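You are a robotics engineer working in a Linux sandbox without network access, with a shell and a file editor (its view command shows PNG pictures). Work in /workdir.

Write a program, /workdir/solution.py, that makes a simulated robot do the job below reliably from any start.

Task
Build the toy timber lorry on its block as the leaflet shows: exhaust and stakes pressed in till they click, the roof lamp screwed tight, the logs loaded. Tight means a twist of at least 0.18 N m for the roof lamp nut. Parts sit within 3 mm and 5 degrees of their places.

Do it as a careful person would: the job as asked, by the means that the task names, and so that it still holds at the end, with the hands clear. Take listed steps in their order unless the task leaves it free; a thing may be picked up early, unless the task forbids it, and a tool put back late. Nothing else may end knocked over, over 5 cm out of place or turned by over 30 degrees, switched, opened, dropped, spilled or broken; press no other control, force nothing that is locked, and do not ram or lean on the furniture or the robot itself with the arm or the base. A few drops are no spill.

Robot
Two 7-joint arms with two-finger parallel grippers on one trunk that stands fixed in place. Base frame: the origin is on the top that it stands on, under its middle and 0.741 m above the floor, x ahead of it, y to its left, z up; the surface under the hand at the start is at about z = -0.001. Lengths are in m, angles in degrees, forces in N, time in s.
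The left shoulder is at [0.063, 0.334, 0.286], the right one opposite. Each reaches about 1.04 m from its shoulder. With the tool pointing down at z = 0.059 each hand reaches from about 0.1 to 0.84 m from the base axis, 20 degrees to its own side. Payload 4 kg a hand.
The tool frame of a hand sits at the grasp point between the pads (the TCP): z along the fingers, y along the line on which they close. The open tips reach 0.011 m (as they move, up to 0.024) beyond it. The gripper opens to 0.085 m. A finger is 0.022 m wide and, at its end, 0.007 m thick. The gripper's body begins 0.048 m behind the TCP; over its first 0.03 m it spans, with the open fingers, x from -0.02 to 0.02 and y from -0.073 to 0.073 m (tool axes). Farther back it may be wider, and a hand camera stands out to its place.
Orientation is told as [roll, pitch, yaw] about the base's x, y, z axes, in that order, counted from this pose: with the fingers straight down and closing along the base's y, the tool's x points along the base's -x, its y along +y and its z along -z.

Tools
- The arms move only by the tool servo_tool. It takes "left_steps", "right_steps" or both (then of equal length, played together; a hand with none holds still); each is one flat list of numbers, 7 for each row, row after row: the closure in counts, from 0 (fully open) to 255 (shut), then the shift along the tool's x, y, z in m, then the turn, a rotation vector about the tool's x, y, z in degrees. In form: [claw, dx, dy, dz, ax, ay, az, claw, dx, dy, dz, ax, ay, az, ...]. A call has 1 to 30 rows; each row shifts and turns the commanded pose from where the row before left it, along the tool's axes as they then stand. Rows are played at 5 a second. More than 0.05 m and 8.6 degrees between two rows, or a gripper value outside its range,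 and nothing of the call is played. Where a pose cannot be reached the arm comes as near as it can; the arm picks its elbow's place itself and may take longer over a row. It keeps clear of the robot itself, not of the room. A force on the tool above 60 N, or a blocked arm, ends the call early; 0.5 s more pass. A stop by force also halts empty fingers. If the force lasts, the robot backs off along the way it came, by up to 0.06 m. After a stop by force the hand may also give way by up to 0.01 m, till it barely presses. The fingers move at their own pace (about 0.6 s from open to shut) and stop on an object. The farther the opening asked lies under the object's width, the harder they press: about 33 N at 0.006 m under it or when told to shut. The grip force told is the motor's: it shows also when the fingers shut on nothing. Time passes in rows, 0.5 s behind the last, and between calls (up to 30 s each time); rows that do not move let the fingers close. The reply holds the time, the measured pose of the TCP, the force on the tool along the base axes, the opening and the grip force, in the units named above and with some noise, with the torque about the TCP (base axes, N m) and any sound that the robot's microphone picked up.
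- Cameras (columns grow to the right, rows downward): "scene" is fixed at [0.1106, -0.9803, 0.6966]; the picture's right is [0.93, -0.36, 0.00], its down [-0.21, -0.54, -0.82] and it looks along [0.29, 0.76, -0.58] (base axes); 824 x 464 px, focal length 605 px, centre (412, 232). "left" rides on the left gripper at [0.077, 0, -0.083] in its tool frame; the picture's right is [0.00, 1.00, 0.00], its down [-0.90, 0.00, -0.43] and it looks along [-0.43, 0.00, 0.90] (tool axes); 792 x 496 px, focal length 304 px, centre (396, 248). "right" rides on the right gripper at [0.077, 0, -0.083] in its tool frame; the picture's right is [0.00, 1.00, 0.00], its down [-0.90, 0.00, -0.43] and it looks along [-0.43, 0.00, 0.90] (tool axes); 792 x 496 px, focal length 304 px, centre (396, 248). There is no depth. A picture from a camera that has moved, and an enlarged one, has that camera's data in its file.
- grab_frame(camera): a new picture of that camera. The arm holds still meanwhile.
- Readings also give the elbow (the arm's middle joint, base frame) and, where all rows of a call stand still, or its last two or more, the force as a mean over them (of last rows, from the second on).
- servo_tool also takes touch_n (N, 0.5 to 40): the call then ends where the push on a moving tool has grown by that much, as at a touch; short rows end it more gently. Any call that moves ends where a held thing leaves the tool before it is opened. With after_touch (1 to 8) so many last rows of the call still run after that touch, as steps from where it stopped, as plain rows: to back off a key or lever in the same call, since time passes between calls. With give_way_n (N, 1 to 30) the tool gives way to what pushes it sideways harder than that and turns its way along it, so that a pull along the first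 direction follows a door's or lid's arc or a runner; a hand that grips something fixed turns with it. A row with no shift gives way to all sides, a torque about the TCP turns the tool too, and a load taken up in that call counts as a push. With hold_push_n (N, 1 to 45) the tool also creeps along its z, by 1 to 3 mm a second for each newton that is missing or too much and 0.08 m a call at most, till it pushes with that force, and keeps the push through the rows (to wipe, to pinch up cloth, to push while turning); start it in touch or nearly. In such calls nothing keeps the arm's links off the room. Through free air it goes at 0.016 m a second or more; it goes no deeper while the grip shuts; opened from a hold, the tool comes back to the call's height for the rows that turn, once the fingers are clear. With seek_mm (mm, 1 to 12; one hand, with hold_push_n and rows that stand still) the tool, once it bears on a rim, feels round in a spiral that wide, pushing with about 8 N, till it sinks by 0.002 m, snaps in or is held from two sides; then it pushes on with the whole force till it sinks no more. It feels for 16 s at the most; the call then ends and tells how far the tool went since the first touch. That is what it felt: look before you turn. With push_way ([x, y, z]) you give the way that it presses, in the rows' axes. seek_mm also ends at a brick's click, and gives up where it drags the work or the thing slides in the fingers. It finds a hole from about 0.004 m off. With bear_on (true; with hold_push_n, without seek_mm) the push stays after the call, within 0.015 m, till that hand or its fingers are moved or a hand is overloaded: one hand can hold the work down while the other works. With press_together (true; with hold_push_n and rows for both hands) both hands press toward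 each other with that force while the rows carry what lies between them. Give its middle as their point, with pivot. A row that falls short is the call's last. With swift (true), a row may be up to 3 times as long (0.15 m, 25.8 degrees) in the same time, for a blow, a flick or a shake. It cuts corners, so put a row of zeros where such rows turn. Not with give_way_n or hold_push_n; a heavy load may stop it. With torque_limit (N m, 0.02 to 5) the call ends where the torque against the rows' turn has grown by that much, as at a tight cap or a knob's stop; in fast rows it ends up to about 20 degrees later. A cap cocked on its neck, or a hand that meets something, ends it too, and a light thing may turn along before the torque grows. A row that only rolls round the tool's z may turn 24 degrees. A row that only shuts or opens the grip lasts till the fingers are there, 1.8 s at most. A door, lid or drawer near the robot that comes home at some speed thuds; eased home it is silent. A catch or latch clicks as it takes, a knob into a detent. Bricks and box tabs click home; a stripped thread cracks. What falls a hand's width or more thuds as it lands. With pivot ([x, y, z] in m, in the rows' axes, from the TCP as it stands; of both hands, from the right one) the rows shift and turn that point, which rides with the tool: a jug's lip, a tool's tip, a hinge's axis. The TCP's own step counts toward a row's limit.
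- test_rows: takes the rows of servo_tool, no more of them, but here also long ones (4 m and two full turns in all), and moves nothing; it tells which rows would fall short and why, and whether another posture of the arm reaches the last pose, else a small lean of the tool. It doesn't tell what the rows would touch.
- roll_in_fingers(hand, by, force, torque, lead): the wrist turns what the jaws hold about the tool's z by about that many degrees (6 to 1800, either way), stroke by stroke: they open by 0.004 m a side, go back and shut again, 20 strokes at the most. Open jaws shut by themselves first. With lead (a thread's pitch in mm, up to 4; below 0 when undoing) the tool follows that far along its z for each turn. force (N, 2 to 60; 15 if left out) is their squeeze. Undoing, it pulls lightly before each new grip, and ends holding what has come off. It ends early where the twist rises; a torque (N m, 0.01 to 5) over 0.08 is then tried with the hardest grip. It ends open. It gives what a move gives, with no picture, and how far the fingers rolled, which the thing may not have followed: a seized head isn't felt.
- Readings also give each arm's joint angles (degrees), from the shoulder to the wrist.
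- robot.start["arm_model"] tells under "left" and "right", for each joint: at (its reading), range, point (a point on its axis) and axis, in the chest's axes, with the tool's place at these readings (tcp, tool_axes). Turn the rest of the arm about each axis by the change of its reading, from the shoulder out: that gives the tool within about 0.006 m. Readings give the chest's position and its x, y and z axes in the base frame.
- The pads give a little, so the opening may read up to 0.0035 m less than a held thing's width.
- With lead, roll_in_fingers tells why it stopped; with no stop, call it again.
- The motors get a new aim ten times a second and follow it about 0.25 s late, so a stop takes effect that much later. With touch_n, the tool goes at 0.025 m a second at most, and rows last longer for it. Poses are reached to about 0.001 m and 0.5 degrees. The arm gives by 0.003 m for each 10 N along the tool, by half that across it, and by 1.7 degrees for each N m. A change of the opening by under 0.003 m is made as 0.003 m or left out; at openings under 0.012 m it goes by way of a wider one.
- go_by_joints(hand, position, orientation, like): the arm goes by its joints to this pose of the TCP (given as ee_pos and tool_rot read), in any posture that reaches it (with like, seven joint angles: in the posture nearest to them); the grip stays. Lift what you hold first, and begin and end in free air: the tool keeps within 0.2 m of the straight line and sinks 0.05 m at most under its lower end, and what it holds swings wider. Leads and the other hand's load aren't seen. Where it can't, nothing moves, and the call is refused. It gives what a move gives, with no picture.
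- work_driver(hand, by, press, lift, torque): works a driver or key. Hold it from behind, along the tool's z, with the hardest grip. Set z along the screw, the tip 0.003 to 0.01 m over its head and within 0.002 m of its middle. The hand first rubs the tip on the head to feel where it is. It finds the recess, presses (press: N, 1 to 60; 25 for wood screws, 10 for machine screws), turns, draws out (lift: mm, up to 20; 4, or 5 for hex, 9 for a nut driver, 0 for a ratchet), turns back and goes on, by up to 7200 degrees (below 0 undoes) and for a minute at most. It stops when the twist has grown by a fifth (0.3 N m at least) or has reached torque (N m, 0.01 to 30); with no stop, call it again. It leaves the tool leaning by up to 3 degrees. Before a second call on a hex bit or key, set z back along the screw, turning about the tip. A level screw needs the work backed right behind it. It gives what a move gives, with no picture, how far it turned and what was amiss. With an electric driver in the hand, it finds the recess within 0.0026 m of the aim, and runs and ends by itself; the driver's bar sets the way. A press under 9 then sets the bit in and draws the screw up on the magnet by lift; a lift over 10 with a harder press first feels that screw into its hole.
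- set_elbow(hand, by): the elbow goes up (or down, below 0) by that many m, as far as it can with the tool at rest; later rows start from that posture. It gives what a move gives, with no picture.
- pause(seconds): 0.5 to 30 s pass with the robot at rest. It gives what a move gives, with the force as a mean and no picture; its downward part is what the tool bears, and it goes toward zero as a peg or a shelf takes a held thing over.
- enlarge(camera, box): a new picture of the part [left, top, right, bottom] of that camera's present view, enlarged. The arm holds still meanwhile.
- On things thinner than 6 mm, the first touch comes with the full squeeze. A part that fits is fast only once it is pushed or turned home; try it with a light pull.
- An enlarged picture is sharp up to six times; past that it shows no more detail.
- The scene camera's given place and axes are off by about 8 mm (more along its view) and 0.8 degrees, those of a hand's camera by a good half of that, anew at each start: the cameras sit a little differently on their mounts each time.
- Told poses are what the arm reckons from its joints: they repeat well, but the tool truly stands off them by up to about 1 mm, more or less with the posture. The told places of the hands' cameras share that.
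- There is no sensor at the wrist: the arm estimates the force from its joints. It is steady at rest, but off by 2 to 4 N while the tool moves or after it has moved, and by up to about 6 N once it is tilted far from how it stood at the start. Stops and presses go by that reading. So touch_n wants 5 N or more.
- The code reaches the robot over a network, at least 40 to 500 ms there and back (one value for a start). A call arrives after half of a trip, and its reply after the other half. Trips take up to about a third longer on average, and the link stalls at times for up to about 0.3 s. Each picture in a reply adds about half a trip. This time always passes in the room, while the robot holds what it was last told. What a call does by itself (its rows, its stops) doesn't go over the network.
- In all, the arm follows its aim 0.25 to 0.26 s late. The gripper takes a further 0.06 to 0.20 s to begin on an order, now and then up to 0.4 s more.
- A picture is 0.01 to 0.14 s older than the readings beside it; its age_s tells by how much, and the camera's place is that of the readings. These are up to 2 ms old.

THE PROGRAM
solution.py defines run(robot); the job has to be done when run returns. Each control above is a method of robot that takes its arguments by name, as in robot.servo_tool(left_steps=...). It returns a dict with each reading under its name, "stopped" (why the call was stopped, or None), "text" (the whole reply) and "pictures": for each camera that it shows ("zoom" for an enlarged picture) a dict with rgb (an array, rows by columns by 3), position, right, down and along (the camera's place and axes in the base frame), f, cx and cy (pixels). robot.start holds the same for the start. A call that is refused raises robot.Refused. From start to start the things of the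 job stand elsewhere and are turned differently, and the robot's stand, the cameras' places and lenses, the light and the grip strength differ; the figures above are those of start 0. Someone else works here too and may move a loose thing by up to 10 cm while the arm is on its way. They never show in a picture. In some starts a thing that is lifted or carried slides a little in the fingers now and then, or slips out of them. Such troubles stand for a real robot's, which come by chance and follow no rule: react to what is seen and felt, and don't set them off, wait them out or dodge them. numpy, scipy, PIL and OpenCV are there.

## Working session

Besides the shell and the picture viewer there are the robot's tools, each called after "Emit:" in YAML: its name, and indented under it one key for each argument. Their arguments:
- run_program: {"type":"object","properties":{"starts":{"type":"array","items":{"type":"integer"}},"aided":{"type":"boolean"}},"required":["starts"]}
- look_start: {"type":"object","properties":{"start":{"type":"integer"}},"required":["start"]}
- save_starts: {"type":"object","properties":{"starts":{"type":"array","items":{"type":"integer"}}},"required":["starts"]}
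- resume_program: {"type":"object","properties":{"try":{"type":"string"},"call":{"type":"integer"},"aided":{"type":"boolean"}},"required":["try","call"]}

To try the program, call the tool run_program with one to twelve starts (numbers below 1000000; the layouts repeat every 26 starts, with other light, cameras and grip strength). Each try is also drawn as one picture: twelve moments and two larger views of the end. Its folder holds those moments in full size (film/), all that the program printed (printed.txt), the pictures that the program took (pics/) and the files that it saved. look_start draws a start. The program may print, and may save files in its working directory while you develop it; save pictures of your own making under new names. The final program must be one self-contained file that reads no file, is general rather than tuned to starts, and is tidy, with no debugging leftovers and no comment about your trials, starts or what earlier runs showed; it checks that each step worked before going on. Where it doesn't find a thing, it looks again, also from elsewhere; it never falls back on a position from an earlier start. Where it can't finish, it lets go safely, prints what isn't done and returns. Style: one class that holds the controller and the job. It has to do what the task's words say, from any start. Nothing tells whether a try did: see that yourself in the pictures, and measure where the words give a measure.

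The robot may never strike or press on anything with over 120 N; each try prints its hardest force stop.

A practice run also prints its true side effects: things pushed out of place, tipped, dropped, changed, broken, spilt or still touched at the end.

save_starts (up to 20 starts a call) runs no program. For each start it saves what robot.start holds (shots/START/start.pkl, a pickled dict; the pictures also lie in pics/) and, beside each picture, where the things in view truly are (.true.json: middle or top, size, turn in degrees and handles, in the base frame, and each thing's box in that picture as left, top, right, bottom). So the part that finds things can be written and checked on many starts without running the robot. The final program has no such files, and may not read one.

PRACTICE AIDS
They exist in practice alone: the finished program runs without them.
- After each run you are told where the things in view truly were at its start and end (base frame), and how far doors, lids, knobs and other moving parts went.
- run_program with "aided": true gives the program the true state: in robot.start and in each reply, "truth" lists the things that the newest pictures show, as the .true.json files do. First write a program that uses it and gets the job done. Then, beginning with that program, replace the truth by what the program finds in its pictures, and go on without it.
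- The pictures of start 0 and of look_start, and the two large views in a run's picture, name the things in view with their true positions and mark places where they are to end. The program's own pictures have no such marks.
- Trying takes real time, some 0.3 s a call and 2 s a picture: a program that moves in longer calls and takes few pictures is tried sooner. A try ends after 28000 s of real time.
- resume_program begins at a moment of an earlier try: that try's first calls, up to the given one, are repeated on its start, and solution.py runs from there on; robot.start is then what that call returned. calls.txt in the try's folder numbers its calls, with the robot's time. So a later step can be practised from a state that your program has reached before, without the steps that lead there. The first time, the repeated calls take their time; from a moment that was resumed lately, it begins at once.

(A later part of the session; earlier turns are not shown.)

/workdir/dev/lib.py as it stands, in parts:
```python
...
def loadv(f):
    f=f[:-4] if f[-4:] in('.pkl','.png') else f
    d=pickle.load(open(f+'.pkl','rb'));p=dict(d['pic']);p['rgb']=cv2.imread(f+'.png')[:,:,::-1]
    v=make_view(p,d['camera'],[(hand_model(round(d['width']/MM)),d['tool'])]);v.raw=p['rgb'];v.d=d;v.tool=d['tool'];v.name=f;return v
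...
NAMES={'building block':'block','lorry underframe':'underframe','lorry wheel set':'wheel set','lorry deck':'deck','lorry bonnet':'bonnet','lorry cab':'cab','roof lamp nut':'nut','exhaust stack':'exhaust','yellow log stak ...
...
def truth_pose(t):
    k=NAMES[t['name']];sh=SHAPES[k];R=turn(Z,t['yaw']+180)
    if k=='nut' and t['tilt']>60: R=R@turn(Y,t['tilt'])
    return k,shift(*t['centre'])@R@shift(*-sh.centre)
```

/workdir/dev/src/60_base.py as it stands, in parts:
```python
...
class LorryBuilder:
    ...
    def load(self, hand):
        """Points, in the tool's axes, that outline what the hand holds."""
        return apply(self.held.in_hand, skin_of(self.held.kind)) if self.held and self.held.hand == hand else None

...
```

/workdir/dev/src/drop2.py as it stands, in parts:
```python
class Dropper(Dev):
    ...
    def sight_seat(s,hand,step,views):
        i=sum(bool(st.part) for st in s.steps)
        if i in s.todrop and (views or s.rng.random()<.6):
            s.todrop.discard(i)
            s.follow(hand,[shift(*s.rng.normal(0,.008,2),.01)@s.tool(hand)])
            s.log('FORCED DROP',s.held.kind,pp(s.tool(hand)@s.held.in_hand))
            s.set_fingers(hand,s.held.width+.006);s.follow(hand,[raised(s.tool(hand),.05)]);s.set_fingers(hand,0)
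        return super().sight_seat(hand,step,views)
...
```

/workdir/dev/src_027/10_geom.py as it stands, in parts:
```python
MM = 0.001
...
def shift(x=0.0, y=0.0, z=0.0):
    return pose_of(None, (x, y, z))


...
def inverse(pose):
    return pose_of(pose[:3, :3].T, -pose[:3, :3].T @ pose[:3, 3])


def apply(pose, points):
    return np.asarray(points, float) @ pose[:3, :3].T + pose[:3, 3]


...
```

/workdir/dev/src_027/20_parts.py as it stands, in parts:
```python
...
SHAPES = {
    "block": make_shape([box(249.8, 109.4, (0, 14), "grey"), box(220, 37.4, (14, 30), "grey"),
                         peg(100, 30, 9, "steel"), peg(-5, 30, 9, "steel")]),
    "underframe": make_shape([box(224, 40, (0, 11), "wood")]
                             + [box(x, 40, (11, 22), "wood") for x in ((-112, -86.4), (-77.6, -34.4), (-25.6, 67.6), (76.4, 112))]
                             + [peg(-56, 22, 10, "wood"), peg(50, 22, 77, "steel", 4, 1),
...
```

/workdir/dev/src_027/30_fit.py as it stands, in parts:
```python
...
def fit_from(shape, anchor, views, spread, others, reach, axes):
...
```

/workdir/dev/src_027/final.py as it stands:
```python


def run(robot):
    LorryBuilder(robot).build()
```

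Emit:
run_program:
  starts: [57,53,54,55,56,58]
  aided: true

```text
start 57: the program ran to its end; ended at 2573 s after 1171 calls; force stops 0; side effects: none; picture: runs/030_start57/film.png
truly, at the start (base frame, m): building block middle [0.313, 0.008, 0.029], turned -90.0 degrees; lorry underframe middle [0.454, 0.102, 0.059], turned 102.0 degrees; lorry wheel set middle [0.064, 0.228, 0.023], turned 144.0 degrees; lorry wheel set middle [0.35, 0.196, 0.033], turned 153.0 degrees; lorry wheel set middle [0.2, 0.435, 0.028], turned 154.0 degrees; lorry deck middle [0.146, -0.12, 0.017], turned 91.0 degrees; lorry bonnet middle [0.352, 0.394, 0.024], turned 124.0 degrees; lorry cab middle [0.599, 0.278, 0.027], turned 151.0 degrees; toy log middle [0.167, -0.371, 0.018], turned 91.0 degrees; toy log middle [0.346, -0.37, 0.018], turned 57.0 degrees; toy log middle [0.467, -0.22, 0.018], turned 74.0 degrees; roof lamp nut middle [0.285, 0.44, 0.017], turned 23.0 degrees; yellow log stake middle [0.232, -0.177, 0.037], turned -90.0 degrees; yellow log stake middle [0.232, -0.221, 0.037], turned -90.0 degrees; yellow log stake middle [0.232, -0.265, 0.037], turned -90.0 degrees; yellow log stake middle [0.232, -0.309, 0.037], turned -90.0 degrees
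truly, at the end (base frame, m): building block middle [0.313, 0.008, 0.029], turned -90.0 degrees; lorry underframe middle [0.313, 0.008, 0.089], turned -90.0 degrees; lorry wheel set middle [0.313, -0.022, 0.054], turned 91.0 degrees; lorry wheel set middle [0.312, 0.08, 0.054], turned 89.0 degrees; lorry wheel set middle [0.314, -0.074, 0.054], turned 90.0 degrees; lorry deck middle [0.313, 0.008, 0.072], turned -90.0 degrees; lorry bonnet middle [0.313, 0.104, 0.088], turned -90.0 degrees; lorry cab middle [0.313, 0.054, 0.101], turned -90.0 degrees; toy log middle [0.313, -0.049, 0.095], turned -90.0 degrees; toy log middle [0.304, -0.049, 0.082], turned -90.0 degrees; toy log middle [0.322, -0.049, 0.082], turned 90.0 degrees; roof lamp nut middle [0.313, 0.058, 0.14], turned 163.0 degrees; yellow log stake middle [0.29, -0.086, 0.089], turned 147.0 degrees; yellow log stake middle [0.336, -0.012, 0.089], turned 121.0 degrees; yellow log stake middle [0.336, -0.086, 0.089], turned 54.0 degrees; yellow log stake middle [0.29, -0.012, 0.089], turned 64.0 degrees
The lorry is built and loaded.

start 53: the program ran to its end; ended at 1828 s after 888 calls; force stops 0; side effects: none; picture: runs/030_start53/film.png
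truly, at the start (base frame, m): building block middle [0.375, -0.015, 0.022], turned 92.0 degrees; lorry underframe middle [0.507, 0.066, 0.052], turned -101.0 degrees; lorry wheel set middle [0.167, 0.107, 0.016], turned 38.0 degrees; lorry wheel set middle [0.185, 0.208, 0.016], turned -96.0 degrees; lorry wheel set middle [0.386, 0.308, 0.026], turned -6.0 degrees; lorry deck middle [0.256, 0.028, 0.013], turned -97.0 degrees; lorry bonnet middle [0.616, 0.347, 0.007], turned -111.0 degrees; lorry cab middle [0.358, 0.448, 0.028], turned 76.0 degrees; toy log middle [0.361, -0.369, 0.011], turned 33.0 degrees; toy log middle [0.157, -0.138, 0.001], turned 70.0 degrees; toy log middle [0.48, -0.309, 0.011], turned 113.0 degrees; roof lamp nut middle [0.478, 0.268, 0.015], turned -139.0 degrees; yellow log stake middle [0.262, -0.159, 0.03], turned -97.0 degrees; yellow log stake middle [0.257, -0.203, 0.03], turned -97.0 degrees; yellow log stake middle [0.252, -0.247, 0.03], turned -97.0 degrees; yellow log stake middle [0.247, -0.29, 0.03], turned -97.0 degrees
truly, at the end (base frame, m): building block middle [0.376, -0.015, 0.022], turned 92.0 degrees; lorry underframe middle [0.376, -0.016, 0.082], turned 92.0 degrees; lorry wheel set middle [0.378, -0.088, 0.048], turned 92.0 degrees; lorry wheel set middle [0.374, 0.014, 0.048], turned 92.0 degrees; lorry wheel set middle [0.373, 0.066, 0.048], turned -88.0 degrees; lorry deck middle [0.376, -0.016, 0.065], turned 92.0 degrees; lorry bonnet middle [0.378, -0.112, 0.081], turned 92.0 degrees; lorry cab middle [0.377, -0.061, 0.094], turned 92.0 degrees; toy log middle [0.374, 0.042, 0.089], turned -88.0 degrees; toy log middle [0.366, 0.04, 0.075], turned -88.0 degrees; toy log middle [0.383, 0.041, 0.075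], turned 92.0 degrees; roof lamp nut middle [0.377, -0.066, 0.133], turned 81.0 degrees; yellow log stake middle [0.352, 0.004, 0.082], turned -133.0 degrees; yellow log stake middle [0.398, 0.005, 0.082], turned 36.0 degrees; yellow log stake middle [0.35, 0.078, 0.082], turned -48.0 degrees; yellow log stake middle [0.396, 0.079, 0.082], turned 11.0 degrees
The lorry is built and loaded.

start 54: the program ran to its end; ended at 2249 s after 1008 calls; force stops 0; side effects: none; picture: runs/030_start54/film.png
truly, at the start (base frame, m): building block middle [0.329, -0.007, 0.023], turned -92.0 degrees; lorry underframe middle [0.434, -0.012, 0.053], turned 82.0 degrees; lorry wheel set middle [0.371, 0.177, 0.027], turned -50.0 degrees; lorry wheel set middle [0.412, 0.382, 0.027], turned -86.0 degrees; lorry wheel set middle [0.208, 0.341, 0.027], turned -174.0 degrees; lorry deck middle [0.222, -0.004, 0.014], turned -92.0 degrees; lorry cab middle [0.476, 0.216, 0.031], turned -73.0 degrees; toy log middle [0.379, -0.381, 0.012], turned -33.0 degrees; toy log middle [0.122, -0.049, 0.002], turned 52.0 degrees; toy log middle [0.499, -0.291, 0.012], turned -130.0 degrees; roof lamp nut middle [0.267, 0.382, 0.016], turned -30.0 degrees; yellow log stake middle [0.244, -0.189, 0.031], turned -92.0 degrees; yellow log stake middle [0.242, -0.277, 0.031], turned -92.0 degrees; yellow log stake middle [0.24, -0.321, 0.031], turned -92.0 degrees; exhaust stack middle [0.475, 0.289, 0.044], turned -92.0 degrees; timber lorry leaflet middle [0.633, -0.018, 0.127], turned -90.0 degrees
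truly, at the end (base frame, m): building block middle [0.33, -0.007, 0.023], turned -92.0 degrees; lorry underframe middle [0.329, -0.007, 0.083], turned -92.0 degrees; lorry wheel set middle [0.332, 0.065, 0.049], turned 89.0 degrees; lorry wheel set middle [0.328, -0.089, 0.049], turned -91.0 degrees; lorry wheel set middle [0.329, -0.037, 0.049], turned -91.0 degrees; lorry deck middle [0.329, -0.007, 0.066], turned -92.0 degrees; lorry bonnet middle [0.332, 0.089, 0.082], turned -91.0 degrees; lorry cab middle [0.331, 0.038, 0.095], turned -92.0 degrees; toy log middle [0.328, -0.062, 0.09], turned 88.0 degrees; toy log middle [0.336, -0.064, 0.076], turned -92.0 degrees; toy log middle [0.32, -0.063, 0.076], turned -92.0 degrees; roof lamp nut middle [0.331, 0.043, 0.134], turned 123.0 degrees; yellow log stake middle [0.304, -0.1, 0.083], turned -157.0 degrees; yellow log stake middle [0.352, -0.028, 0.083], turned 0.0 degrees; yellow log stake middle [0.306, -0.026, 0.083], turned -81.0 degrees; yellow log stake middle [0.35, -0.102, 0.083], turned -131.0 degrees
The lorry is built and loaded.

start 55: the program ran to its end; ended at 2073 s after 1025 calls; force stops 0; side effects: none; picture: runs/030_start55/film.png
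truly, at the start (base frame, m): building block middle [0.355, 0.157, 0.024], turned -101.0 degrees; lorry underframe middle [0.473, 0.135, 0.054], turned -101.0 degrees; lorry wheel set middle [0.402, 0.336, 0.027], turned 97.0 degrees; lorry wheel set middle [0.443, 0.447, 0.027], turned 178.0 degrees; lorry wheel set middle [0.624, 0.415, 0.017], turned -37.0 degrees; lorry deck middle [0.25, 0.178, 0.015], turned -101.0 degrees; lorry bonnet middle [0.231, 0.413, 0.014], turned -2.0 degrees; lorry cab middle [0.537, 0.506, 0.031], turned -28.0 degrees; toy log middle [0.466, -0.105, 0.012], turned 78.0 degrees; toy log middle [0.348, -0.036, 0.012], turned -119.0 degrees; toy log middle [0.159, -0.16, 0.012], turned -72.0 degrees; roof lamp nut middle [0.321, 0.478, 0.016], turned -135.0 degrees; yellow log stake middle [0.241, -0.009, 0.031], turned -101.0 degrees; yellow log stake middle [0.233, -0.052, 0.031], turned -101.0 degrees; yellow log stake middle [0.225, -0.096, 0.031], turned -101.0 degrees; yellow log stake middle [0.217, -0.139, 0.031], turned -101.0 degrees
truly, at the end (base frame, m): building block middle [0.355, 0.157, 0.024], turned -101.0 degrees; lorry underframe middle [0.355, 0.157, 0.084], turned -101.0 degrees; lorry wheel set middle [0.369, 0.227, 0.049], turned 79.0 degrees; lorry wheel set middle [0.348, 0.128, 0.049], turned 79.0 degrees; lorry wheel set middle [0.338, 0.076, 0.049], turned -101.0 degrees; lorry deck middle [0.355, 0.157, 0.067], turned -101.0 degrees; lorry bonnet middle [0.373, 0.252, 0.082], turned -101.0 degrees; lorry cab middle [0.364, 0.202, 0.095], turned -101.0 degrees; toy log middle [0.345, 0.102, 0.09], turned 79.0 degrees; toy log middle [0.353, 0.1, 0.076], turned 79.0 degrees; toy log middle [0.336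, 0.103, 0.077], turned 79.0 degrees; roof lamp nut middle [0.364, 0.206, 0.134], turned -131.0 degrees; yellow log stake middle [0.374, 0.133, 0.083], turned -23.0 degrees; yellow log stake middle [0.328, 0.142, 0.083], turned 140.0 degrees; yellow log stake middle [0.359, 0.061, 0.083], turned -81.0 degrees; yellow log stake middle [0.314, 0.069, 0.083], turned 79.0 degrees
The lorry is built and loaded.

start 56: the program ran to its end; ended at 1782 s after 916 calls; force stops 0; side effects: none; picture: runs/030_start56/film.png
truly, at the start (base frame, m): building block middle [0.351, -0.181, 0.024], turned -75.0 degrees; lorry underframe middle [0.467, -0.151, 0.054], turned -75.0 degrees; lorry wheel set middle [0.15, -0.094, 0.023], turned -80.0 degrees; lorry wheel set middle [0.164, 0.043, 0.023], turned -73.0 degrees; lorry wheel set middle [0.261, 0.233, 0.023], turned 81.0 degrees; lorry deck middle [0.193, -0.281, 0.013], turned -100.0 degrees; lorry bonnet middle [0.38, 0.196, 0.019], turned -139.0 degrees; lorry cab middle [0.125, 0.212, 0.028], turned -79.0 degrees; toy log middle [0.368, -0.588, 0.013], turned -111.0 degrees; toy log middle [0.242, -0.481, 0.003], turned 90.0 degrees; toy log middle [0.475, -0.51, 0.013], turned -13.0 degrees; roof lamp nut middle [0.424, 0.031, 0.017], turned -162.0 degrees; yellow log stake middle [0.321, -0.381, 0.032], turned -75.0 degrees; yellow log stake middle [0.332, -0.423, 0.032], turned -75.0 degrees; yellow log stake middle [0.343, -0.466, 0.032], turned -75.0 degrees; yellow log stake middle [0.355, -0.508, 0.032], turned -75.0 degrees
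truly, at the end (base frame, m): building block middle [0.351, -0.182, 0.024], turned -75.0 degrees; lorry underframe middle [0.351, -0.182, 0.084], turned -75.0 degrees; lorry wheel set middle [0.333, -0.112, 0.05], turned -75.0 degrees; lorry wheel set middle [0.358, -0.211, 0.05], turned -75.0 degrees; lorry wheel set middle [0.372, -0.261, 0.05], turned 105.0 degrees; lorry deck middle [0.351, -0.182, 0.067], turned -75.0 degrees; lorry bonnet middle [0.326, -0.088, 0.083], turned -75.0 degrees; lorry cab middle [0.339, -0.138, 0.096], turned -75.0 degrees; toy log middle [0.365, -0.237, 0.091], turned 105.0 degrees; toy log middle [0.373, -0.234, 0.077], turned 104.0 degrees; toy log middle [0.357, -0.239, 0.077], turned -75.0 degrees; roof lamp nut middle [0.338, -0.134, 0.135], turned 155.0 degrees; yellow log stake middle [0.378, -0.195, 0.084], turned 126.0 degrees; yellow log stake middle [0.352, -0.278, 0.084], turned 81.0 degrees; yellow log stake middle [0.333, -0.207, 0.084], turned 135.0 degrees; yellow log stake middle [0.397, -0.267, 0.084], turned -152.0 degrees
The lorry is built and loaded.

start 58: the program ran to its end; ended at 3007 s after 1343 calls; force stops 0; side effects: none; picture: runs/030_start58/film.png
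truly, at the start (base frame, m): building block middle [0.28, -0.163, 0.025], turned -73.0 degrees; lorry underframe middle [0.394, -0.127, 0.055], turned -73.0 degrees; lorry wheel set middle [0.182, 0.184, 0.028], turned 151.0 degrees; lorry wheel set middle [0.216, 0.102, 0.028], turned -70.0 degrees; lorry wheel set middle [0.038, 0.186, 0.023], turned -101.0 degrees; lorry deck middle [0.15, -0.266, 0.015], turned 100.0 degrees; lorry bonnet middle [0.31, 0.04, 0.019], turned -7.0 degrees; lorry cab middle [0.434, 0.165, 0.022], turned 114.0 degrees; toy log middle [0.371, -0.532, 0.013], turned -10.0 degrees; toy log middle [0.482, -0.377, 0.014], turned 97.0 degrees; roof lamp nut middle [0.382, 0.192, 0.01], turned -84.0 degrees; yellow log stake middle [0.258, -0.364, 0.032], turned -73.0 degrees; yellow log stake middle [0.272, -0.406, 0.032], turned -73.0 degrees; yellow log stake middle [0.285, -0.448, 0.032], turned -73.0 degrees; yellow log stake middle [0.298, -0.49, 0.032], turned -73.0 degrees; exhaust stack middle [0.321, 0.164, 0.045], turned -73.0 degrees
truly, at the end (base frame, m): building block middle [0.28, -0.163, 0.025], turned -73.0 degrees; lorry underframe middle [0.28, -0.163, 0.085], turned -72.0 degrees; lorry wheel set middle [0.289, -0.191, 0.05], turned 108.0 degrees; lorry wheel set middle [0.257, -0.094, 0.05], turned -72.0 degrees; lorry wheel set middle [0.305, -0.241, 0.05], turned -72.0 degrees; lorry deck middle [0.28, -0.163, 0.068], turned -72.0 degrees; lorry bonnet middle [0.25, -0.072, 0.083], turned -72.0 degrees; lorry cab middle [0.266, -0.12, 0.096], turned -73.0 degrees; toy log middle [0.297, -0.217, 0.091], turned 108.0 degrees; toy log middle [0.289, -0.219, 0.078], turned 108.0 degrees; toy log middle [0.305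, -0.215, 0.077], turned 107.0 degrees; roof lamp nut middle [0.265, -0.115, 0.135], turned 180.0 degrees; yellow log stake middle [0.287, -0.26, 0.084], turned 52.0 degrees; yellow log stake middle [0.308, -0.175, 0.084], turned 168.0 degrees; yellow log stake middle [0.264, -0.189, 0.084], turned 59.0 degrees; yellow log stake middle [0.33, -0.246, 0.084], turned -52.0 degrees
The lorry is built and loaded.
```

```bash
cd /workdir/dev; for d in ../runs/030_*; do echo "== $d"; grep 'FORCED\|TROUBLE\|put down\|drag\|Error' $d/log.txt | sed 's/^\[\([0-9]*\) \([0-9]*s\) c[0-9]*\]/\2/' | sed 's/(.*//' | tr '\n' ';' | sed 's/TROUBLE the//g; s/FORCED DROP/\n DROP/g' | cut -c1-420; echo; done
```

```text
== ../runs/030_start53
223s 
 DROP wheel set ;238s  wheel set slipped out ;345s 
 DROP wheel set ;440s  wheel set slipped out ;815s 
 DROP cab ;837s  cab slipped out ;891s put down at ;1274s 
 DROP stake ;1290s  stake slipped out ;1309s  stake is not where it was ;1389s 
 DROP stake ;1407s  stake slipped out ;

== ../runs/030_start54
252s 
 DROP wheel set ;270s  wheel set slipped out ;370s 
 DROP wheel set ;390s  wheel set slipped out ;548s  deck is not where it was ;858s 
 DROP cab ;884s  cab slipped out ;930s put down at ;1143s put down at ;1503s 
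 DROP stake ;1524s  stake slipped out ;1677s 
 DROP stake ;1697s  stake slipped out ;1721s  stake is not where it was ;1885s put down at ;

== ../runs/030_start55
224s 
 DROP wheel set ;288s  wheel set slipped out ;388s 
 DROP wheel set ;469s  wheel set slipped out ;787s 
 DROP cab ;808s  cab slipped out ;869s put down at ;941s put down at ;1125s put down at ;1452s 
 DROP stake ;1495s  stake slipped out ;1584s 
 DROP stake ;1600s  stake slipped out ;1633s  stake is not where it was ;1886s  fingers have not got the log ;1957s  log is not where it was ;

== ../runs/030_start56
208s 
 DROP wheel set ;223s  wheel set slipped out ;290s 
 DROP wheel set ;370s  wheel set slipped out ;686s 
 DROP cab ;705s  cab slipped out ;767s put down at ;1143s 
 DROP stake ;1164s  stake slipped out ;1254s 
 DROP stake ;1292s  stake slipped out ;1359s put down at ;

== ../runs/030_start57
245s 
 DROP wheel set ;264s  wheel set slipped out ;350s 
 DROP wheel set ;368s  wheel set slipped out ;535s put down at ;771s 
 DROP cab ;794s  cab slipped out ;870s put down at ;1268s 
 DROP stake ;1288s  stake slipped out ;1385s 
 DROP stake ;1407s  stake slipped out ;1451s  stake is not where it was ;1480s  stake is not where it was ;1519s  stake is not where it was ;1547s  stake is not where it was ;1603s  stake is not where it was ;1643s  stake is not where it was ;1692s  stake is not where it was ;1827s  stake is not where it was ;1910s put down at ;2159s put down at ;2463s  log has not stayed at its place ;2491s  fingers have not got the

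== ../runs/030_start58
282s 
 DROP wheel set ;301s  wheel set slipped out ;419s 
 DROP wheel set ;493s  wheel set slipped out ;690s  fingers have not got the deck ;720s drag deck left ;846s put down at ;1043s  bonnet slipped out ;1105s put down at ;1220s put down at ;1229s put down at ;1360s 
 DROP cab ;1384s  cab slipped out ;1428s put down at ;1530s put down at ;1787s put down at ;1796s put down at ;1803s put down at ;1874s put down at ;2201s 
 DROP stake ;2226s  stake slipped out ;2328s 
 DROP stake ;2347s  stake slipped out ;2506s drag stake left ;2604s  stake is not where it was ;2651s put down at ;2855s  fingers have not got the log ;
```

```bash
cd /workdir/dev; w(){ awk -v a=$2 -v b=$3 '{t=$2+0} t>=a&&t<=b' ../runs/$1/log.txt | grep -v 'TOUCH\|HEARD\|host' | sed 's/^\[\([0-9]*\) \([0-9]*s\) c[0-9]*\]/\2/' | cut -c1-175; }; w 030_start57 1385 1550 | grep -v plan; echo ...; w 030_start57 2400 2520| grep -v plan
```

```text
1385s FORCED DROP stake (346.7 -31.2 109.1 | -0.2 -0.1 -130.2)
1390s DROPPED stake [ 0.347 -0.031  0.207]
1397s found stake (346.7 2.7 24.7 | -0.7 1.9 -0.8) False err [ -3.5 -11.    2.7] yaw -98 tilt 146
1403s refit stake (339.1 -1.1 29.1 | 0.0 11.7 5.5) share 0.46 new 0.47 rating 0.71 [(-1, 0), (-6, 0)] err [ -6.8 -14.7   6.6] yaw -92 tilt 146
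1403s found stake (351.1 11.0 22.6 | -11.9 2.0 13.3) False err [-0.3  2.2  0. ] yaw -84 tilt 146
1407s refit stake (351.3 4.0 56.9 | -0.6 -2.0 -74.3) share 0.48 new 0.46 rating 0.73 [(-1, 0), (-25, 0)] err [15.3 16.9 -6.2] yaw -15 tilt 0
1407s TROUBLE the stake slipped out 
1421s refit stake (335.8 -12.9 59.8 | 1.1 0.6 -74.3) share 0.56 new 0.95 rating 0.56 [(13, 0)] err [-0.6 -1.3 -3.2] yaw -15 tilt 0
1425s found stake (337.9 -11.6 111.9 | -1.3 0.9 -11.2) False err [ 2.4 -0.1  6.9] yaw 89 tilt 0
1431s refit stake (336.8 -17.1 93.6 | 1.3 -0.0 -11.2) share 0.79 new 0.89 rating 1.04 [(27, 0), (4, 0)] err [-9.3 -0.6 -0.4] yaw 89 tilt 0
1431s found stake (354.2 67.3 15.1 | 175.5 85.7 157.2) False err [ -1.1   1.5 -11.8] yaw -108 tilt 116
1437s refit stake (399.3 47.9 31.8 | 180.0 -90.0 159.9) share 0.57 new 0.55 rating 0.82 [(5, 0), (3, 0)] err [-2.2 -0.5  6.8] yaw -100 tilt 116
1441s found stake (338.9 -11.5 112.4 | -1.6 1.2 -3.7) False err [3.4 0.1 7.3] yaw 96 tilt 0
1445s refit stake (337.0 -17.3 92.7 | 1.0 -0.5 -3.7) share 0.81 new 0.91 rating 1.06 [(29, 0), (18, 0)] err [-9.2 -0.7 -1.3] yaw 96 tilt 0
1445s found stake (351.0 15.1 23.0 | -10.9 0.6 2.0) False err [0.1 5.8 0.6] yaw -95 tilt 146
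1451s refit stake (352.6 5.2 41.4 | 0.0 -12.0 -46.2) share 0.75 new 0.74 rating 1.00 [(17, 0), (12, 0)] err [-2.  -5.1 18.9] yaw -143 tilt 146
1451s TROUBLE the stake is not where it was 
1471s refit stake (350.5 4.3 23.4 | 0.0 0.0 -13.9) share 0.30 new 0.33 rating 0.55 [(-10, 0)] err [-0.5 -9.7  1.4] yaw -111 tilt 146
1475s found stake (350.9 7.1 25.4 | 4.0 -0.5 0.1) False err [-0.3 -8.6  3.3] yaw -97 tilt 146
1480s refit stake (350.8 9.8 26.5 | -0.0 -2.9 -79.8) share 0.56 new 0.53 rating 0.81 [(7, 0), (3, 0)] err [-0.4 -3.   4.4] yaw -177 tilt 146
1480s TROUBLE the stake is not where it was 
1503s refit stake (366.3 -17.9 69.8 | 0.0 -0.0 -88.7) share 0.23 new 0.23 rating 0.32 [(-18, 0), (-31, 0)] err [30.3 -5.9  4.8] yaw -30 tilt 0
1508s found stake (337.8 -10.7 111.6 | -1.8 0.9 -15.6) False err [2.4 0.9 6.6] yaw 84 tilt 0
1513s refit stake (335.1 -14.3 73.4 | 0.0 -0.0 -15.6) share 0.98 new 0.97 rating 1.23 [(24, 0), (12, 0)] err [-0.9 -2.3 -2.6] yaw 44 tilt 0
1513s found stake (350.9 14.0 23.2 | -12.7 1.2 2.4) False err [0.2 5.5 0.6] yaw -95 tilt 146
1519s refit stake (348.9 -2.8 43.3 | 0.0 -16.9 -82.8) share 0.54 new 0.64 rating 0.79 [(6, 0), (-10, 0)] err [-3.  -9.6 20.2] yaw -180 tilt 146
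1519s TROUBLE the stake is not where it was 
1536s refit stake (363.9 -9.6 69.3 | 0.0 0.0 -104.1) share 0.26 new 0.27 rating 0.44 [(-16, 0)] err [27.9  2.4  4.3] yaw -45 tilt 0
1540s found stake (351.7 5.9 24.1 | 2.4 -1.2 -0.3) False err [ 0.2 -9.1  2.1] yaw -97 tilt 146
1547s refit stake (353.8 -3.3 21.2 | -0.0 -7.4 -50.6) share 0.61 new 0.63 rating 0.86 [(5, 0), (2, 0)] err [  0.7 -14.9  -1. ] yaw -148 tilt 146
1547s TROUBLE the stake is not where it was 
...
2406s refit log (167.2 -361.7 17.7 | -0.0 0.0 90.9) share 0.73 new 0.84 rating 0.81 [(69, 0)] err [ 0.2  9.3 -0.3] yaw 180 tilt 11
2415s gripped log width 16.1 of 16.3 off (-0.2 0.0 -0.7 | -0.0 0.2 -0.2) 30.6
2429s in hand log (1.4 0.0 -1.4 | 0.1 0.2 0.1) 0.84
2429s lorry (0.1 0.2 -0.6 | 0.1 -0.0 -0.0) 0.90
2433s in hand log (-0.3 0.0 0.3 | 0.0 -0.2 0.0) 0.81
2433s lorry (-0.2 0.0 0.0 | -0.0 0.0 -0.0) 0.93
2446s   down (2.0 0.1 1.7 | 0.1 -0.3 -0.0) [1.1, 0.9, 0.3]
2446s   trim -0.2
2446s   trim -0.2
2446s   trim -0.2
2451s SITS log (5.0 -0.2 1.8 | 0.0 0.2 0.1) 0.89
2463s lorry (-0.2 0.2 -0.2 | 0.1 0.1 0.0) 0.91
2463s SITS log (4.7 -0.1 0.1 | -0.0 -0.3 0.2) 0.55
2463s refit log (313.6 -39.6 95.9 | 0.0 -0.2 90.3) share 0.64 new 0.62 rating 0.89 [(40, 0)] err [-0.4  0.4 -0.1] yaw 0 tilt 11
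2463s TROUBLE the log has not stayed at its place 
2474s refit log (314.2 -40.3 98.6 | 0.0 0.0 90.1) share 0.66 new 0.78 rating 0.91 [(24, 0)] err [ 0.2 -0.3  2.6] yaw 0 tilt 11
2480s refit log (313.9 -39.3 98.5 | -0.0 0.0 90.1) share 0.83 new 0.89 rating 1.08 [(98, 0)] err [-0.1  0.7  2.5] yaw 0 tilt 11
2488s gripped log width 0.0 of 16.3 off (1.1 0.8 -5.3 | -0.3 0.3 0.1) 21.0
2491s TROUBLE the fingers have not got the log 
2496s refit log (313.3 -39.2 97.0 | -0.0 -0.0 90.3) share 0.68 new 0.71 rating 0.93 [(27, 0)] err [-0.7  0.8  1. ] yaw 0 tilt 11
2502s refit log (313.5 -38.9 97.5 | 0.0 0.0 90.0) share 0.75 new 0.85 rating 1.00 [(75, 0)] err [-0.5  1.1  1.5] yaw -0 tilt 11
2510s gripped log width 15.0 of 16.3 off (-0.0 -0.1 -0.4 | 0.0 0.2 0.1) 30.9
2516s in hand log (-0.4 0.0 1.3 | -0.0 -0.2 0.1) 0.90
2516s lorry (0.1 0.4 0.3 | 0.2 -0.0 -0.0) 0.89
```

```bash
cd /workdir/dev; cat > t47.py <<'E'
# lengthwise accuracy of log fits on close views, for several sets of slides
from lib import *
rng=np.random.default_rng(0);R={}
for run in sys.argv[1:]:
  for f in sorted(glob.glob(f'../runs/{run}*/v*.pkl')):
    d=pickle.load(open(f,'rb'));T=[t for t in d['truth'] or [] if t['name'] in NAMES]
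    if d['read']['clock']<900: continue
    for t in T:
        if t['name']!='toy log': continue
        loc=apply(inverse(d['tool']),t['centre'])
        if np.linalg.norm(loc[:2])>.03 or loc[2]>.13: continue
        held=loc[2]<.035;v=loadv(f);P=truth_pose(t)[1];others=[(SHAPES[k],Q) for k,Q in (truth_pose(o) for o in T if o is not t)]
        cat='held' if held else 'lorry' if t['centre'][2]>.05 else 'loose'
        for name,s0 in (('near',rng.uniform(-2,2)),('far',rng.choice([-1,1])*rng.uniform(5,11))):
          for sl in ((0,-3,3),range(-12,13,3)):
            F=max((fit_from(SHAPES['log'],P@shift((s0+s)*MM),[v],[2*MM,2*MM,.7*MM,2,2,2],others,2*MM if held else 3*MM,None) for s in sl),key=lambda f:f.support)
            e=(inverse(P)@F.pose)[0,3]/MM;R.setdefault((cat,name,len(sl)),[]).append(e)
            if name=='near' and len(sl)>3 and abs(e)>3: print(f[8:-4],cat,'%.1f %.2f'%(e,F.share))
for k in sorted(R): a=np.abs(R[k]);print(k,len(a),'median %.1f >2: %d >3: %d >5: %d'%(np.median(a),(a>2).sum(),(a>3).sum(),(a>5).sum()))
E
time python t47.py 024 025 027 030
```

```text
024_start13/v145 lorry -4.1 0.96
025_start18/v093 lorry -9.0 0.71
025_start20/v091 lorry -11.7 0.64
025_start25/v087 lorry -4.5 0.70
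025_start25/v087 lorry -5.0 0.72
025_start4/v091 lorry 10.1 0.68
025_start4/v102 lorry 13.2 0.87
025_start4/v103 lorry -3.9 0.72
027_start27/v101 lorry 5.3 0.56
030_start53/v118 lorry -10.8 0.86
030_start58/v190 lorry -3.4 0.73
('held', 'far', 3) 175 median 5.4 >2: 161 >3: 129 >5: 91
('held', 'far', 9) 175 median 0.4 >2: 1 >3: 0 >5: 0
('held', 'near', 3) 175 median 0.4 >2: 1 >3: 0 >5: 0
('held', 'near', 9) 175 median 0.4 >2: 1 >3: 0 >5: 0
('loose', 'far', 3) 95 median 4.5 >2: 72 >3: 58 >5: 41
('loose', 'far', 9) 95 median 0.5 >2: 0 >3: 0 >5: 0
('loose', 'near', 3) 95 median 0.5 >2: 0 >3: 0 >5: 0
('loose', 'near', 9) 95 median 0.5 >2: 0 >3: 0 >5: 0
('lorry', 'far', 3) 256 median 7.1 >2: 211 >3: 199 >5: 174
('lorry', 'far', 9) 256 median 0.4 >2: 13 >3: 9 >5: 5
('lorry', 'near', 3) 256 median 0.4 >2: 9 >3: 5 >5: 0
('lorry', 'near', 9) 256 median 0.4 >2: 15 >3: 11 >5: 6
real	2m36.703s
user	2m35.332s
sys	0m0.740s
```

```bash
cd /workdir/dev; w(){ awk -v a=$2 -v b=$3 '{t=$2+0} t>=a&&t<=b' ../runs/$1/log.txt | grep -v 'TOUCH\|HEARD\|host' | sed 's/^\[\([0-9]*\) \([0-9]*s\) c[0-9]*\]/\2/' | cut -c1-175; }; w 030_start58 675 850 | grep -v NONE | head -24; echo ...; w 030_start58 1215 1245; w 030_start58 2835 2870; w 030_start55 1865 1890
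```

```text
676s refit deck (151.4 -264.6 5.0 | 11.7 1.6 -80.0) share 0.95 new 0.98 rating 1.20 [(396, 0)] err [-0.6  0.8  0.2] yaw -0 tilt 12
676s plan deck left 29.7 grip (-60.0 0.0 24.3 | 180.0 0.0 0.0) pick (140.0 -205.8 29.1 | 180.0 0.0 -80.2) put (373.2 -62.4 31.2 | 180.0 -0.0 -72.7) 72
685s gripped deck width 30.4 of 58.0 off (3.4 -1.7 -13.9 | -1.1 0.4 -0.2) 42.5
690s TROUBLE the fingers have not got the deck 
708s refit deck (148.1 -271.2 3.9 | 11.2 1.2 -79.1) share 0.94 new 0.94 rating 1.19 [(222, 0)] err [0.1 0.2 0.2] yaw -0 tilt 11
720s refit deck (146.4 -269.7 2.8 | 10.9 1.5 -79.2) share 0.92 new 0.94 rating 1.17 [(438, 0)] err [-1.5  1.6 -0.9] yaw -0 tilt 11
720s drag deck left (151.1 -262.7 40.5 | 165.0 0.0 10.5) [-0.983 -0.182 -0.   ]
758s   down (1.2 -0.2 -0.7 | 0.0 0.1 -0.1) [0.5, 0.5, 1.2]
786s refit deck (147.9 -271.4 3.8 | 11.1 1.2 -79.1) share 0.94 new 0.94 rating 1.19 [(222, 0)] err [-0.   0.   0.1] yaw -0 tilt 11
798s refit deck (146.4 -269.8 2.9 | 10.9 1.4 -79.2) share 0.93 new 0.94 rating 1.18 [(442, 0)] err [-0.5  1.6 -0.8] yaw -0 tilt 11
806s refit deck (148.7 -269.7 4.5 | 11.0 1.5 -79.3) share 0.92 new 0.92 rating 1.17 [(209, 0)] err [-0.3  0.7 -1.2] yaw -0 tilt 1
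812s refit deck (146.1 -270.1 3.4 | 10.5 1.5 -79.3) share 0.93 new 0.96 rating 1.18 [(431, 0)] err [-0.7  1.3 -0.3] yaw -0 tilt 11
812s plan deck right 39.6 grip (107.3 -0.0 24.6 | 180.0 45.0 0.0) pick (162.8 -376.6 25.9 | -170.2 45.6 -72.4) put (358.0 -13.7 31.5 | -180.0 45.0 107.3) 72
826s refit deck (148.5 -271.3 3.4 | 11.1 1.2 -79.2) share 0.96 new 0.96 rating 1.21 [(232, 0)] err [ 0.5  0.2 -0.3] yaw -0 tilt 11
826s plan deck right 39.2 grip (107.3 -0.0 24.6 | 180.0 45.0 0.0) pick (165.1 -377.7 26.4 | -169.7 45.3 -72.0) put (358.0 -13.7 31.5 | -180.0 45.0 107.3) 72
832s refit deck (148.2 -271.8 3.6 | 11.2 1.2 -79.2) share 0.96 new 0.96 rating 1.21 [(447, 0)] err [ 0.2 -0.4 -0.1] yaw -0 tilt 11
832s plan deck right 39.0 grip (107.3 -0.0 24.6 | 180.0 45.0 0.0) pick (164.8 -378.3 26.5 | -169.6 45.3 -72.0) put (358.0 -13.7 31.5 | -180.0 45.0 107.3) 72
840s gripped deck width 58.4 of 58.0 off (-0.1 0.2 0.3 | 0.1 0.1 0.0) 43.4
846s put down at (389.9 -116.1 6.9 | 0.0 0.0 107.3) tool (358.1 -14.0 31.4 | -180.0 45.0 107.3)
...
1220s put down at (321.7 35.9 6.9 | 0.0 -0.0 137.3) tool (332.7 25.8 36.5 | -180.0 -45.0 137.3)
1229s in hand bonnet (-0.1 0.0 5.8 | 0.4 2.7 0.5) 0.99
1229s put down at (241.3 126.0 6.9 | 0.0 -0.0 137.3) tool (255.0 113.3 40.9 | 179.1 -42.3 138.0)
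1236s in hand bonnet (0.0 0.1 0.0 | 0.2 -0.1 0.2) 0.99
1244s   down (-1.4 0.4 0.6 | 0.0 -0.2 -0.2) [0.3, -0.3, 2.2]
2835s refit log (371.6 -532.0 14.6 | 0.0 0.0 169.8) share 0.95 new 0.95 rating 1.20 [(67, 0)] err [0.6 0.  1.6] yaw -0 tilt 11
2835s plan log right 10.1 grip (12.0 0.0 23.2 | 180.0 0.0 0.0) pick (383.4 -534.1 37.8 | 180.0 -0.0 -10.2) put (286.1 -208.3 114.4 | -180.0 0.1 107.6) 30
2842s refit log (371.7 -532.4 14.3 | 0.0 0.0 169.8) share 0.95 new 0.94 rating 1.20 [(135, 0)] err [ 0.7 -0.4  1.3] yaw -0 tilt 11
2842s plan log right 9.4 grip (0.0 0.0 23.2 | 180.0 0.0 180.0) pick (371.7 -532.4 37.5 | 180.0 -0.0 -10.2) put (289.7 -219.8 114.5 | 180.0 -0.1 -72.4) 30
2851s gripped log width 0.0 of 16.3 off (0.9 1.5 -7.8 | -0.4 0.2 0.0) 33.4
2855s TROUBLE the fingers have not got the log 
2855s plan log right 13.9 grip (-6.0 0.0 22.4 | 180.0 15.0 180.0) pick (255.3 -574.9 34.4 | -180.0 9.7 -90.2) put (287.9 -214.1 116.7 | -180.0 15.1 107.6) 30
2865s refit log (255.1 -571.0 14.5 | 0.0 0.0 89.7) share 0.92 new 0.93 rating 1.17 [(67, 0)] err [1.1 0.  1.5] yaw -0 tilt 11
2865s plan log right 12.4 grip (-6.0 0.0 -22.4 | 0.0 -15.0 180.0) pick (255.1 -577.0 36.9 | -180.0 15.0 -90.3) put (287.9 -214.1 116.7 | -180.0 15.1 107.6) 30
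1867s refit log (467.0 -103.9 12.1 | 0.0 -1.1 78.4) share 0.85 new 0.76 rating 1.10 [(52, 0)] err [1.  1.1 0.1] yaw -180 tilt 11
1867s plan log left 6.6 grip (0.0 0.0 22.0 | 180.0 0.0 0.0) pick (466.9 -104.3 34.1 | -180.0 1.1 -101.6) put (336.8 104.1 113.8 | 180.0 -0.1 79.1) 30
1874s refit log (467.0 -103.6 11.0 | -0.0 -0.0 78.0) share 0.82 new 0.91 rating 1.07 [(96, 0)] err [ 1.   1.4 -1. ] yaw 180 tilt 11
1874s plan log left 6.5 grip (0.0 0.0 22.0 | 180.0 0.0 180.0) pick (467.0 -103.6 33.0 | -180.0 0.0 -102.0) put (336.8 104.1 113.8 | -180.0 0.1 -100.9) 30
1883s gripped log width 0.0 of 16.3 off (0.1 0.3 -0.1 | -0.1 0.0 -0.0) 24.3
1886s TROUBLE the fingers have not got the log 
1886s plan log left 8.0 grip (0.0 0.0 22.0 | 180.0 0.0 0.0) pick (159.3 -159.0 35.3 | -179.1 0.1 -71.4) put (336.8 104.1 113.8 | 180.0 -0.1 79.1) 30
```

```bash
cd /workdir/dev; ls; ls src; wc -l src/*; cat build.sh; cat ed.py; cat q.sh; cat s.sh
```

```text
ba.py
build.sh
chk1.py
dims.py
ed.py
exp.sh
lay.py
laymap.py
lg.sh
lib.py
lib0.py
m.png
m2.png
mont.py
mounts.pkl
o1.txt
o2.txt
p.py
q.sh
s.sh
src
src_020
src_024
src_027
t1.py
t10.py
t11.py
t12.py
t13.py
t14.py
t2.py
t20.py
t21.py
t22.py
t3.py
t30.py
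t31.py
t32.py
t33.py
t34.py
t35.py
t36.py
t37.py
t38.py
t39.py
t4.py
t40.py
t41.py
t42.py
t43.py
t44.py
t45.py
t46.py
t47.py
t5.py
t6.py
t7.py
t8.py
t9.py
00_head.py
10_geom.py
20_parts.py
30_fit.py
40_arm.py
50_board.py
55_grips.py
60_base.py
70_job.py
75_mount.py
90_dev.py
drop.py
drop2.py
e1.py
e2.py
e3.py
e4.py
e5.py
exp.py
explore.py
final.py
main.py
rec.py
     9 src/00_head.py
   227 src/10_geom.py
   119 src/20_parts.py
   183 src/30_fit.py
    79 src/40_arm.py
   296 src/50_board.py
   110 src/55_grips.py
   437 src/60_base.py
   260 src/70_job.py
   404 src/75_mount.py
    32 src/90_dev.py
    21 src/drop.py
    22 src/drop2.py
    16 src/e1.py
    25 src/e2.py
    16 src/e3.py
    20 src/e4.py
    11 src/e5.py
    14 src/exp.py
    35 src/explore.py
     4 src/final.py
     7 src/main.py
     4 src/rec.py
  2351 total
#!/bin/bash
# build.sh main  -> dev build with that main; build.sh final -> stripped
cd /workdir/dev/src
if [ "$1" = final ]; then cat [0-8]*.py | grep -v '#DBG$' > ../../solution.py; cat final.py >> ../../solution.py
else cat [0-9]*.py $1.py > ../../solution.py; fi
cd ../..; python -c "exec(open('solution.py').read())" && wc -l solution.py
def sub(f,a,b,n=1):
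    f='/workdir/dev/src/'+[x for x in __import__('os').listdir('/workdir/dev/src') if x.startswith(f)][0]
    s=open(f).read();assert s.count(a)>=1,(f,a[:80]);open(f,'w').write(s.replace(a,b,n))
def between(f,a,b,new):
    f='/workdir/dev/src/'+[x for x in __import__('os').listdir('/workdir/dev/src') if x.startswith(f)][0]
    s=open(f).read();i=s.index(a);j=s.index(b,i) if b else len(s);open(f,'w').write(s[:i]+new+s[j:])
#!/bin/bash
# q.sh RUN : troubles in short, and the final offsets over 1.2 mm
for d in /workdir/runs/$1_*; do echo "== $(basename $d) downs $(grep -c '  down' $d/log.txt) presses $(grep -c '  press' $d/log.txt)"; grep -n 'TROUBLE\|DROP\|Error\|put down\|by joints' $d/log.txt | cut -c1-110 | head -${2:-10}; grep SITS $d/log.txt | tail -16 | tr -d '(|)' | awk '{n=NF; m=0; for(i=n-6;i<=n-4;i++) m+=$i*$i; if (m>1.5||$n<0.5) print "   ",$0}'; done
#!/bin/bash
# s.sh RUN_startS FROM TO [n] : the log between two steps, in short
awk "/STEP $2/{p=1} /STEP $3/{p=0} p" /workdir/runs/$1/log.txt | grep -v 'TOUCH\|HEARD\|host' | awk '/plan|refit/{last=$0; next} /gripped|TROUBLE/{print last} {print}' | sed 's/^\[\([0-9]*\) \([0-9]*s\) c[0-9]*\]/\1/' | cut -c1-165 | head -${4:-70}
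```

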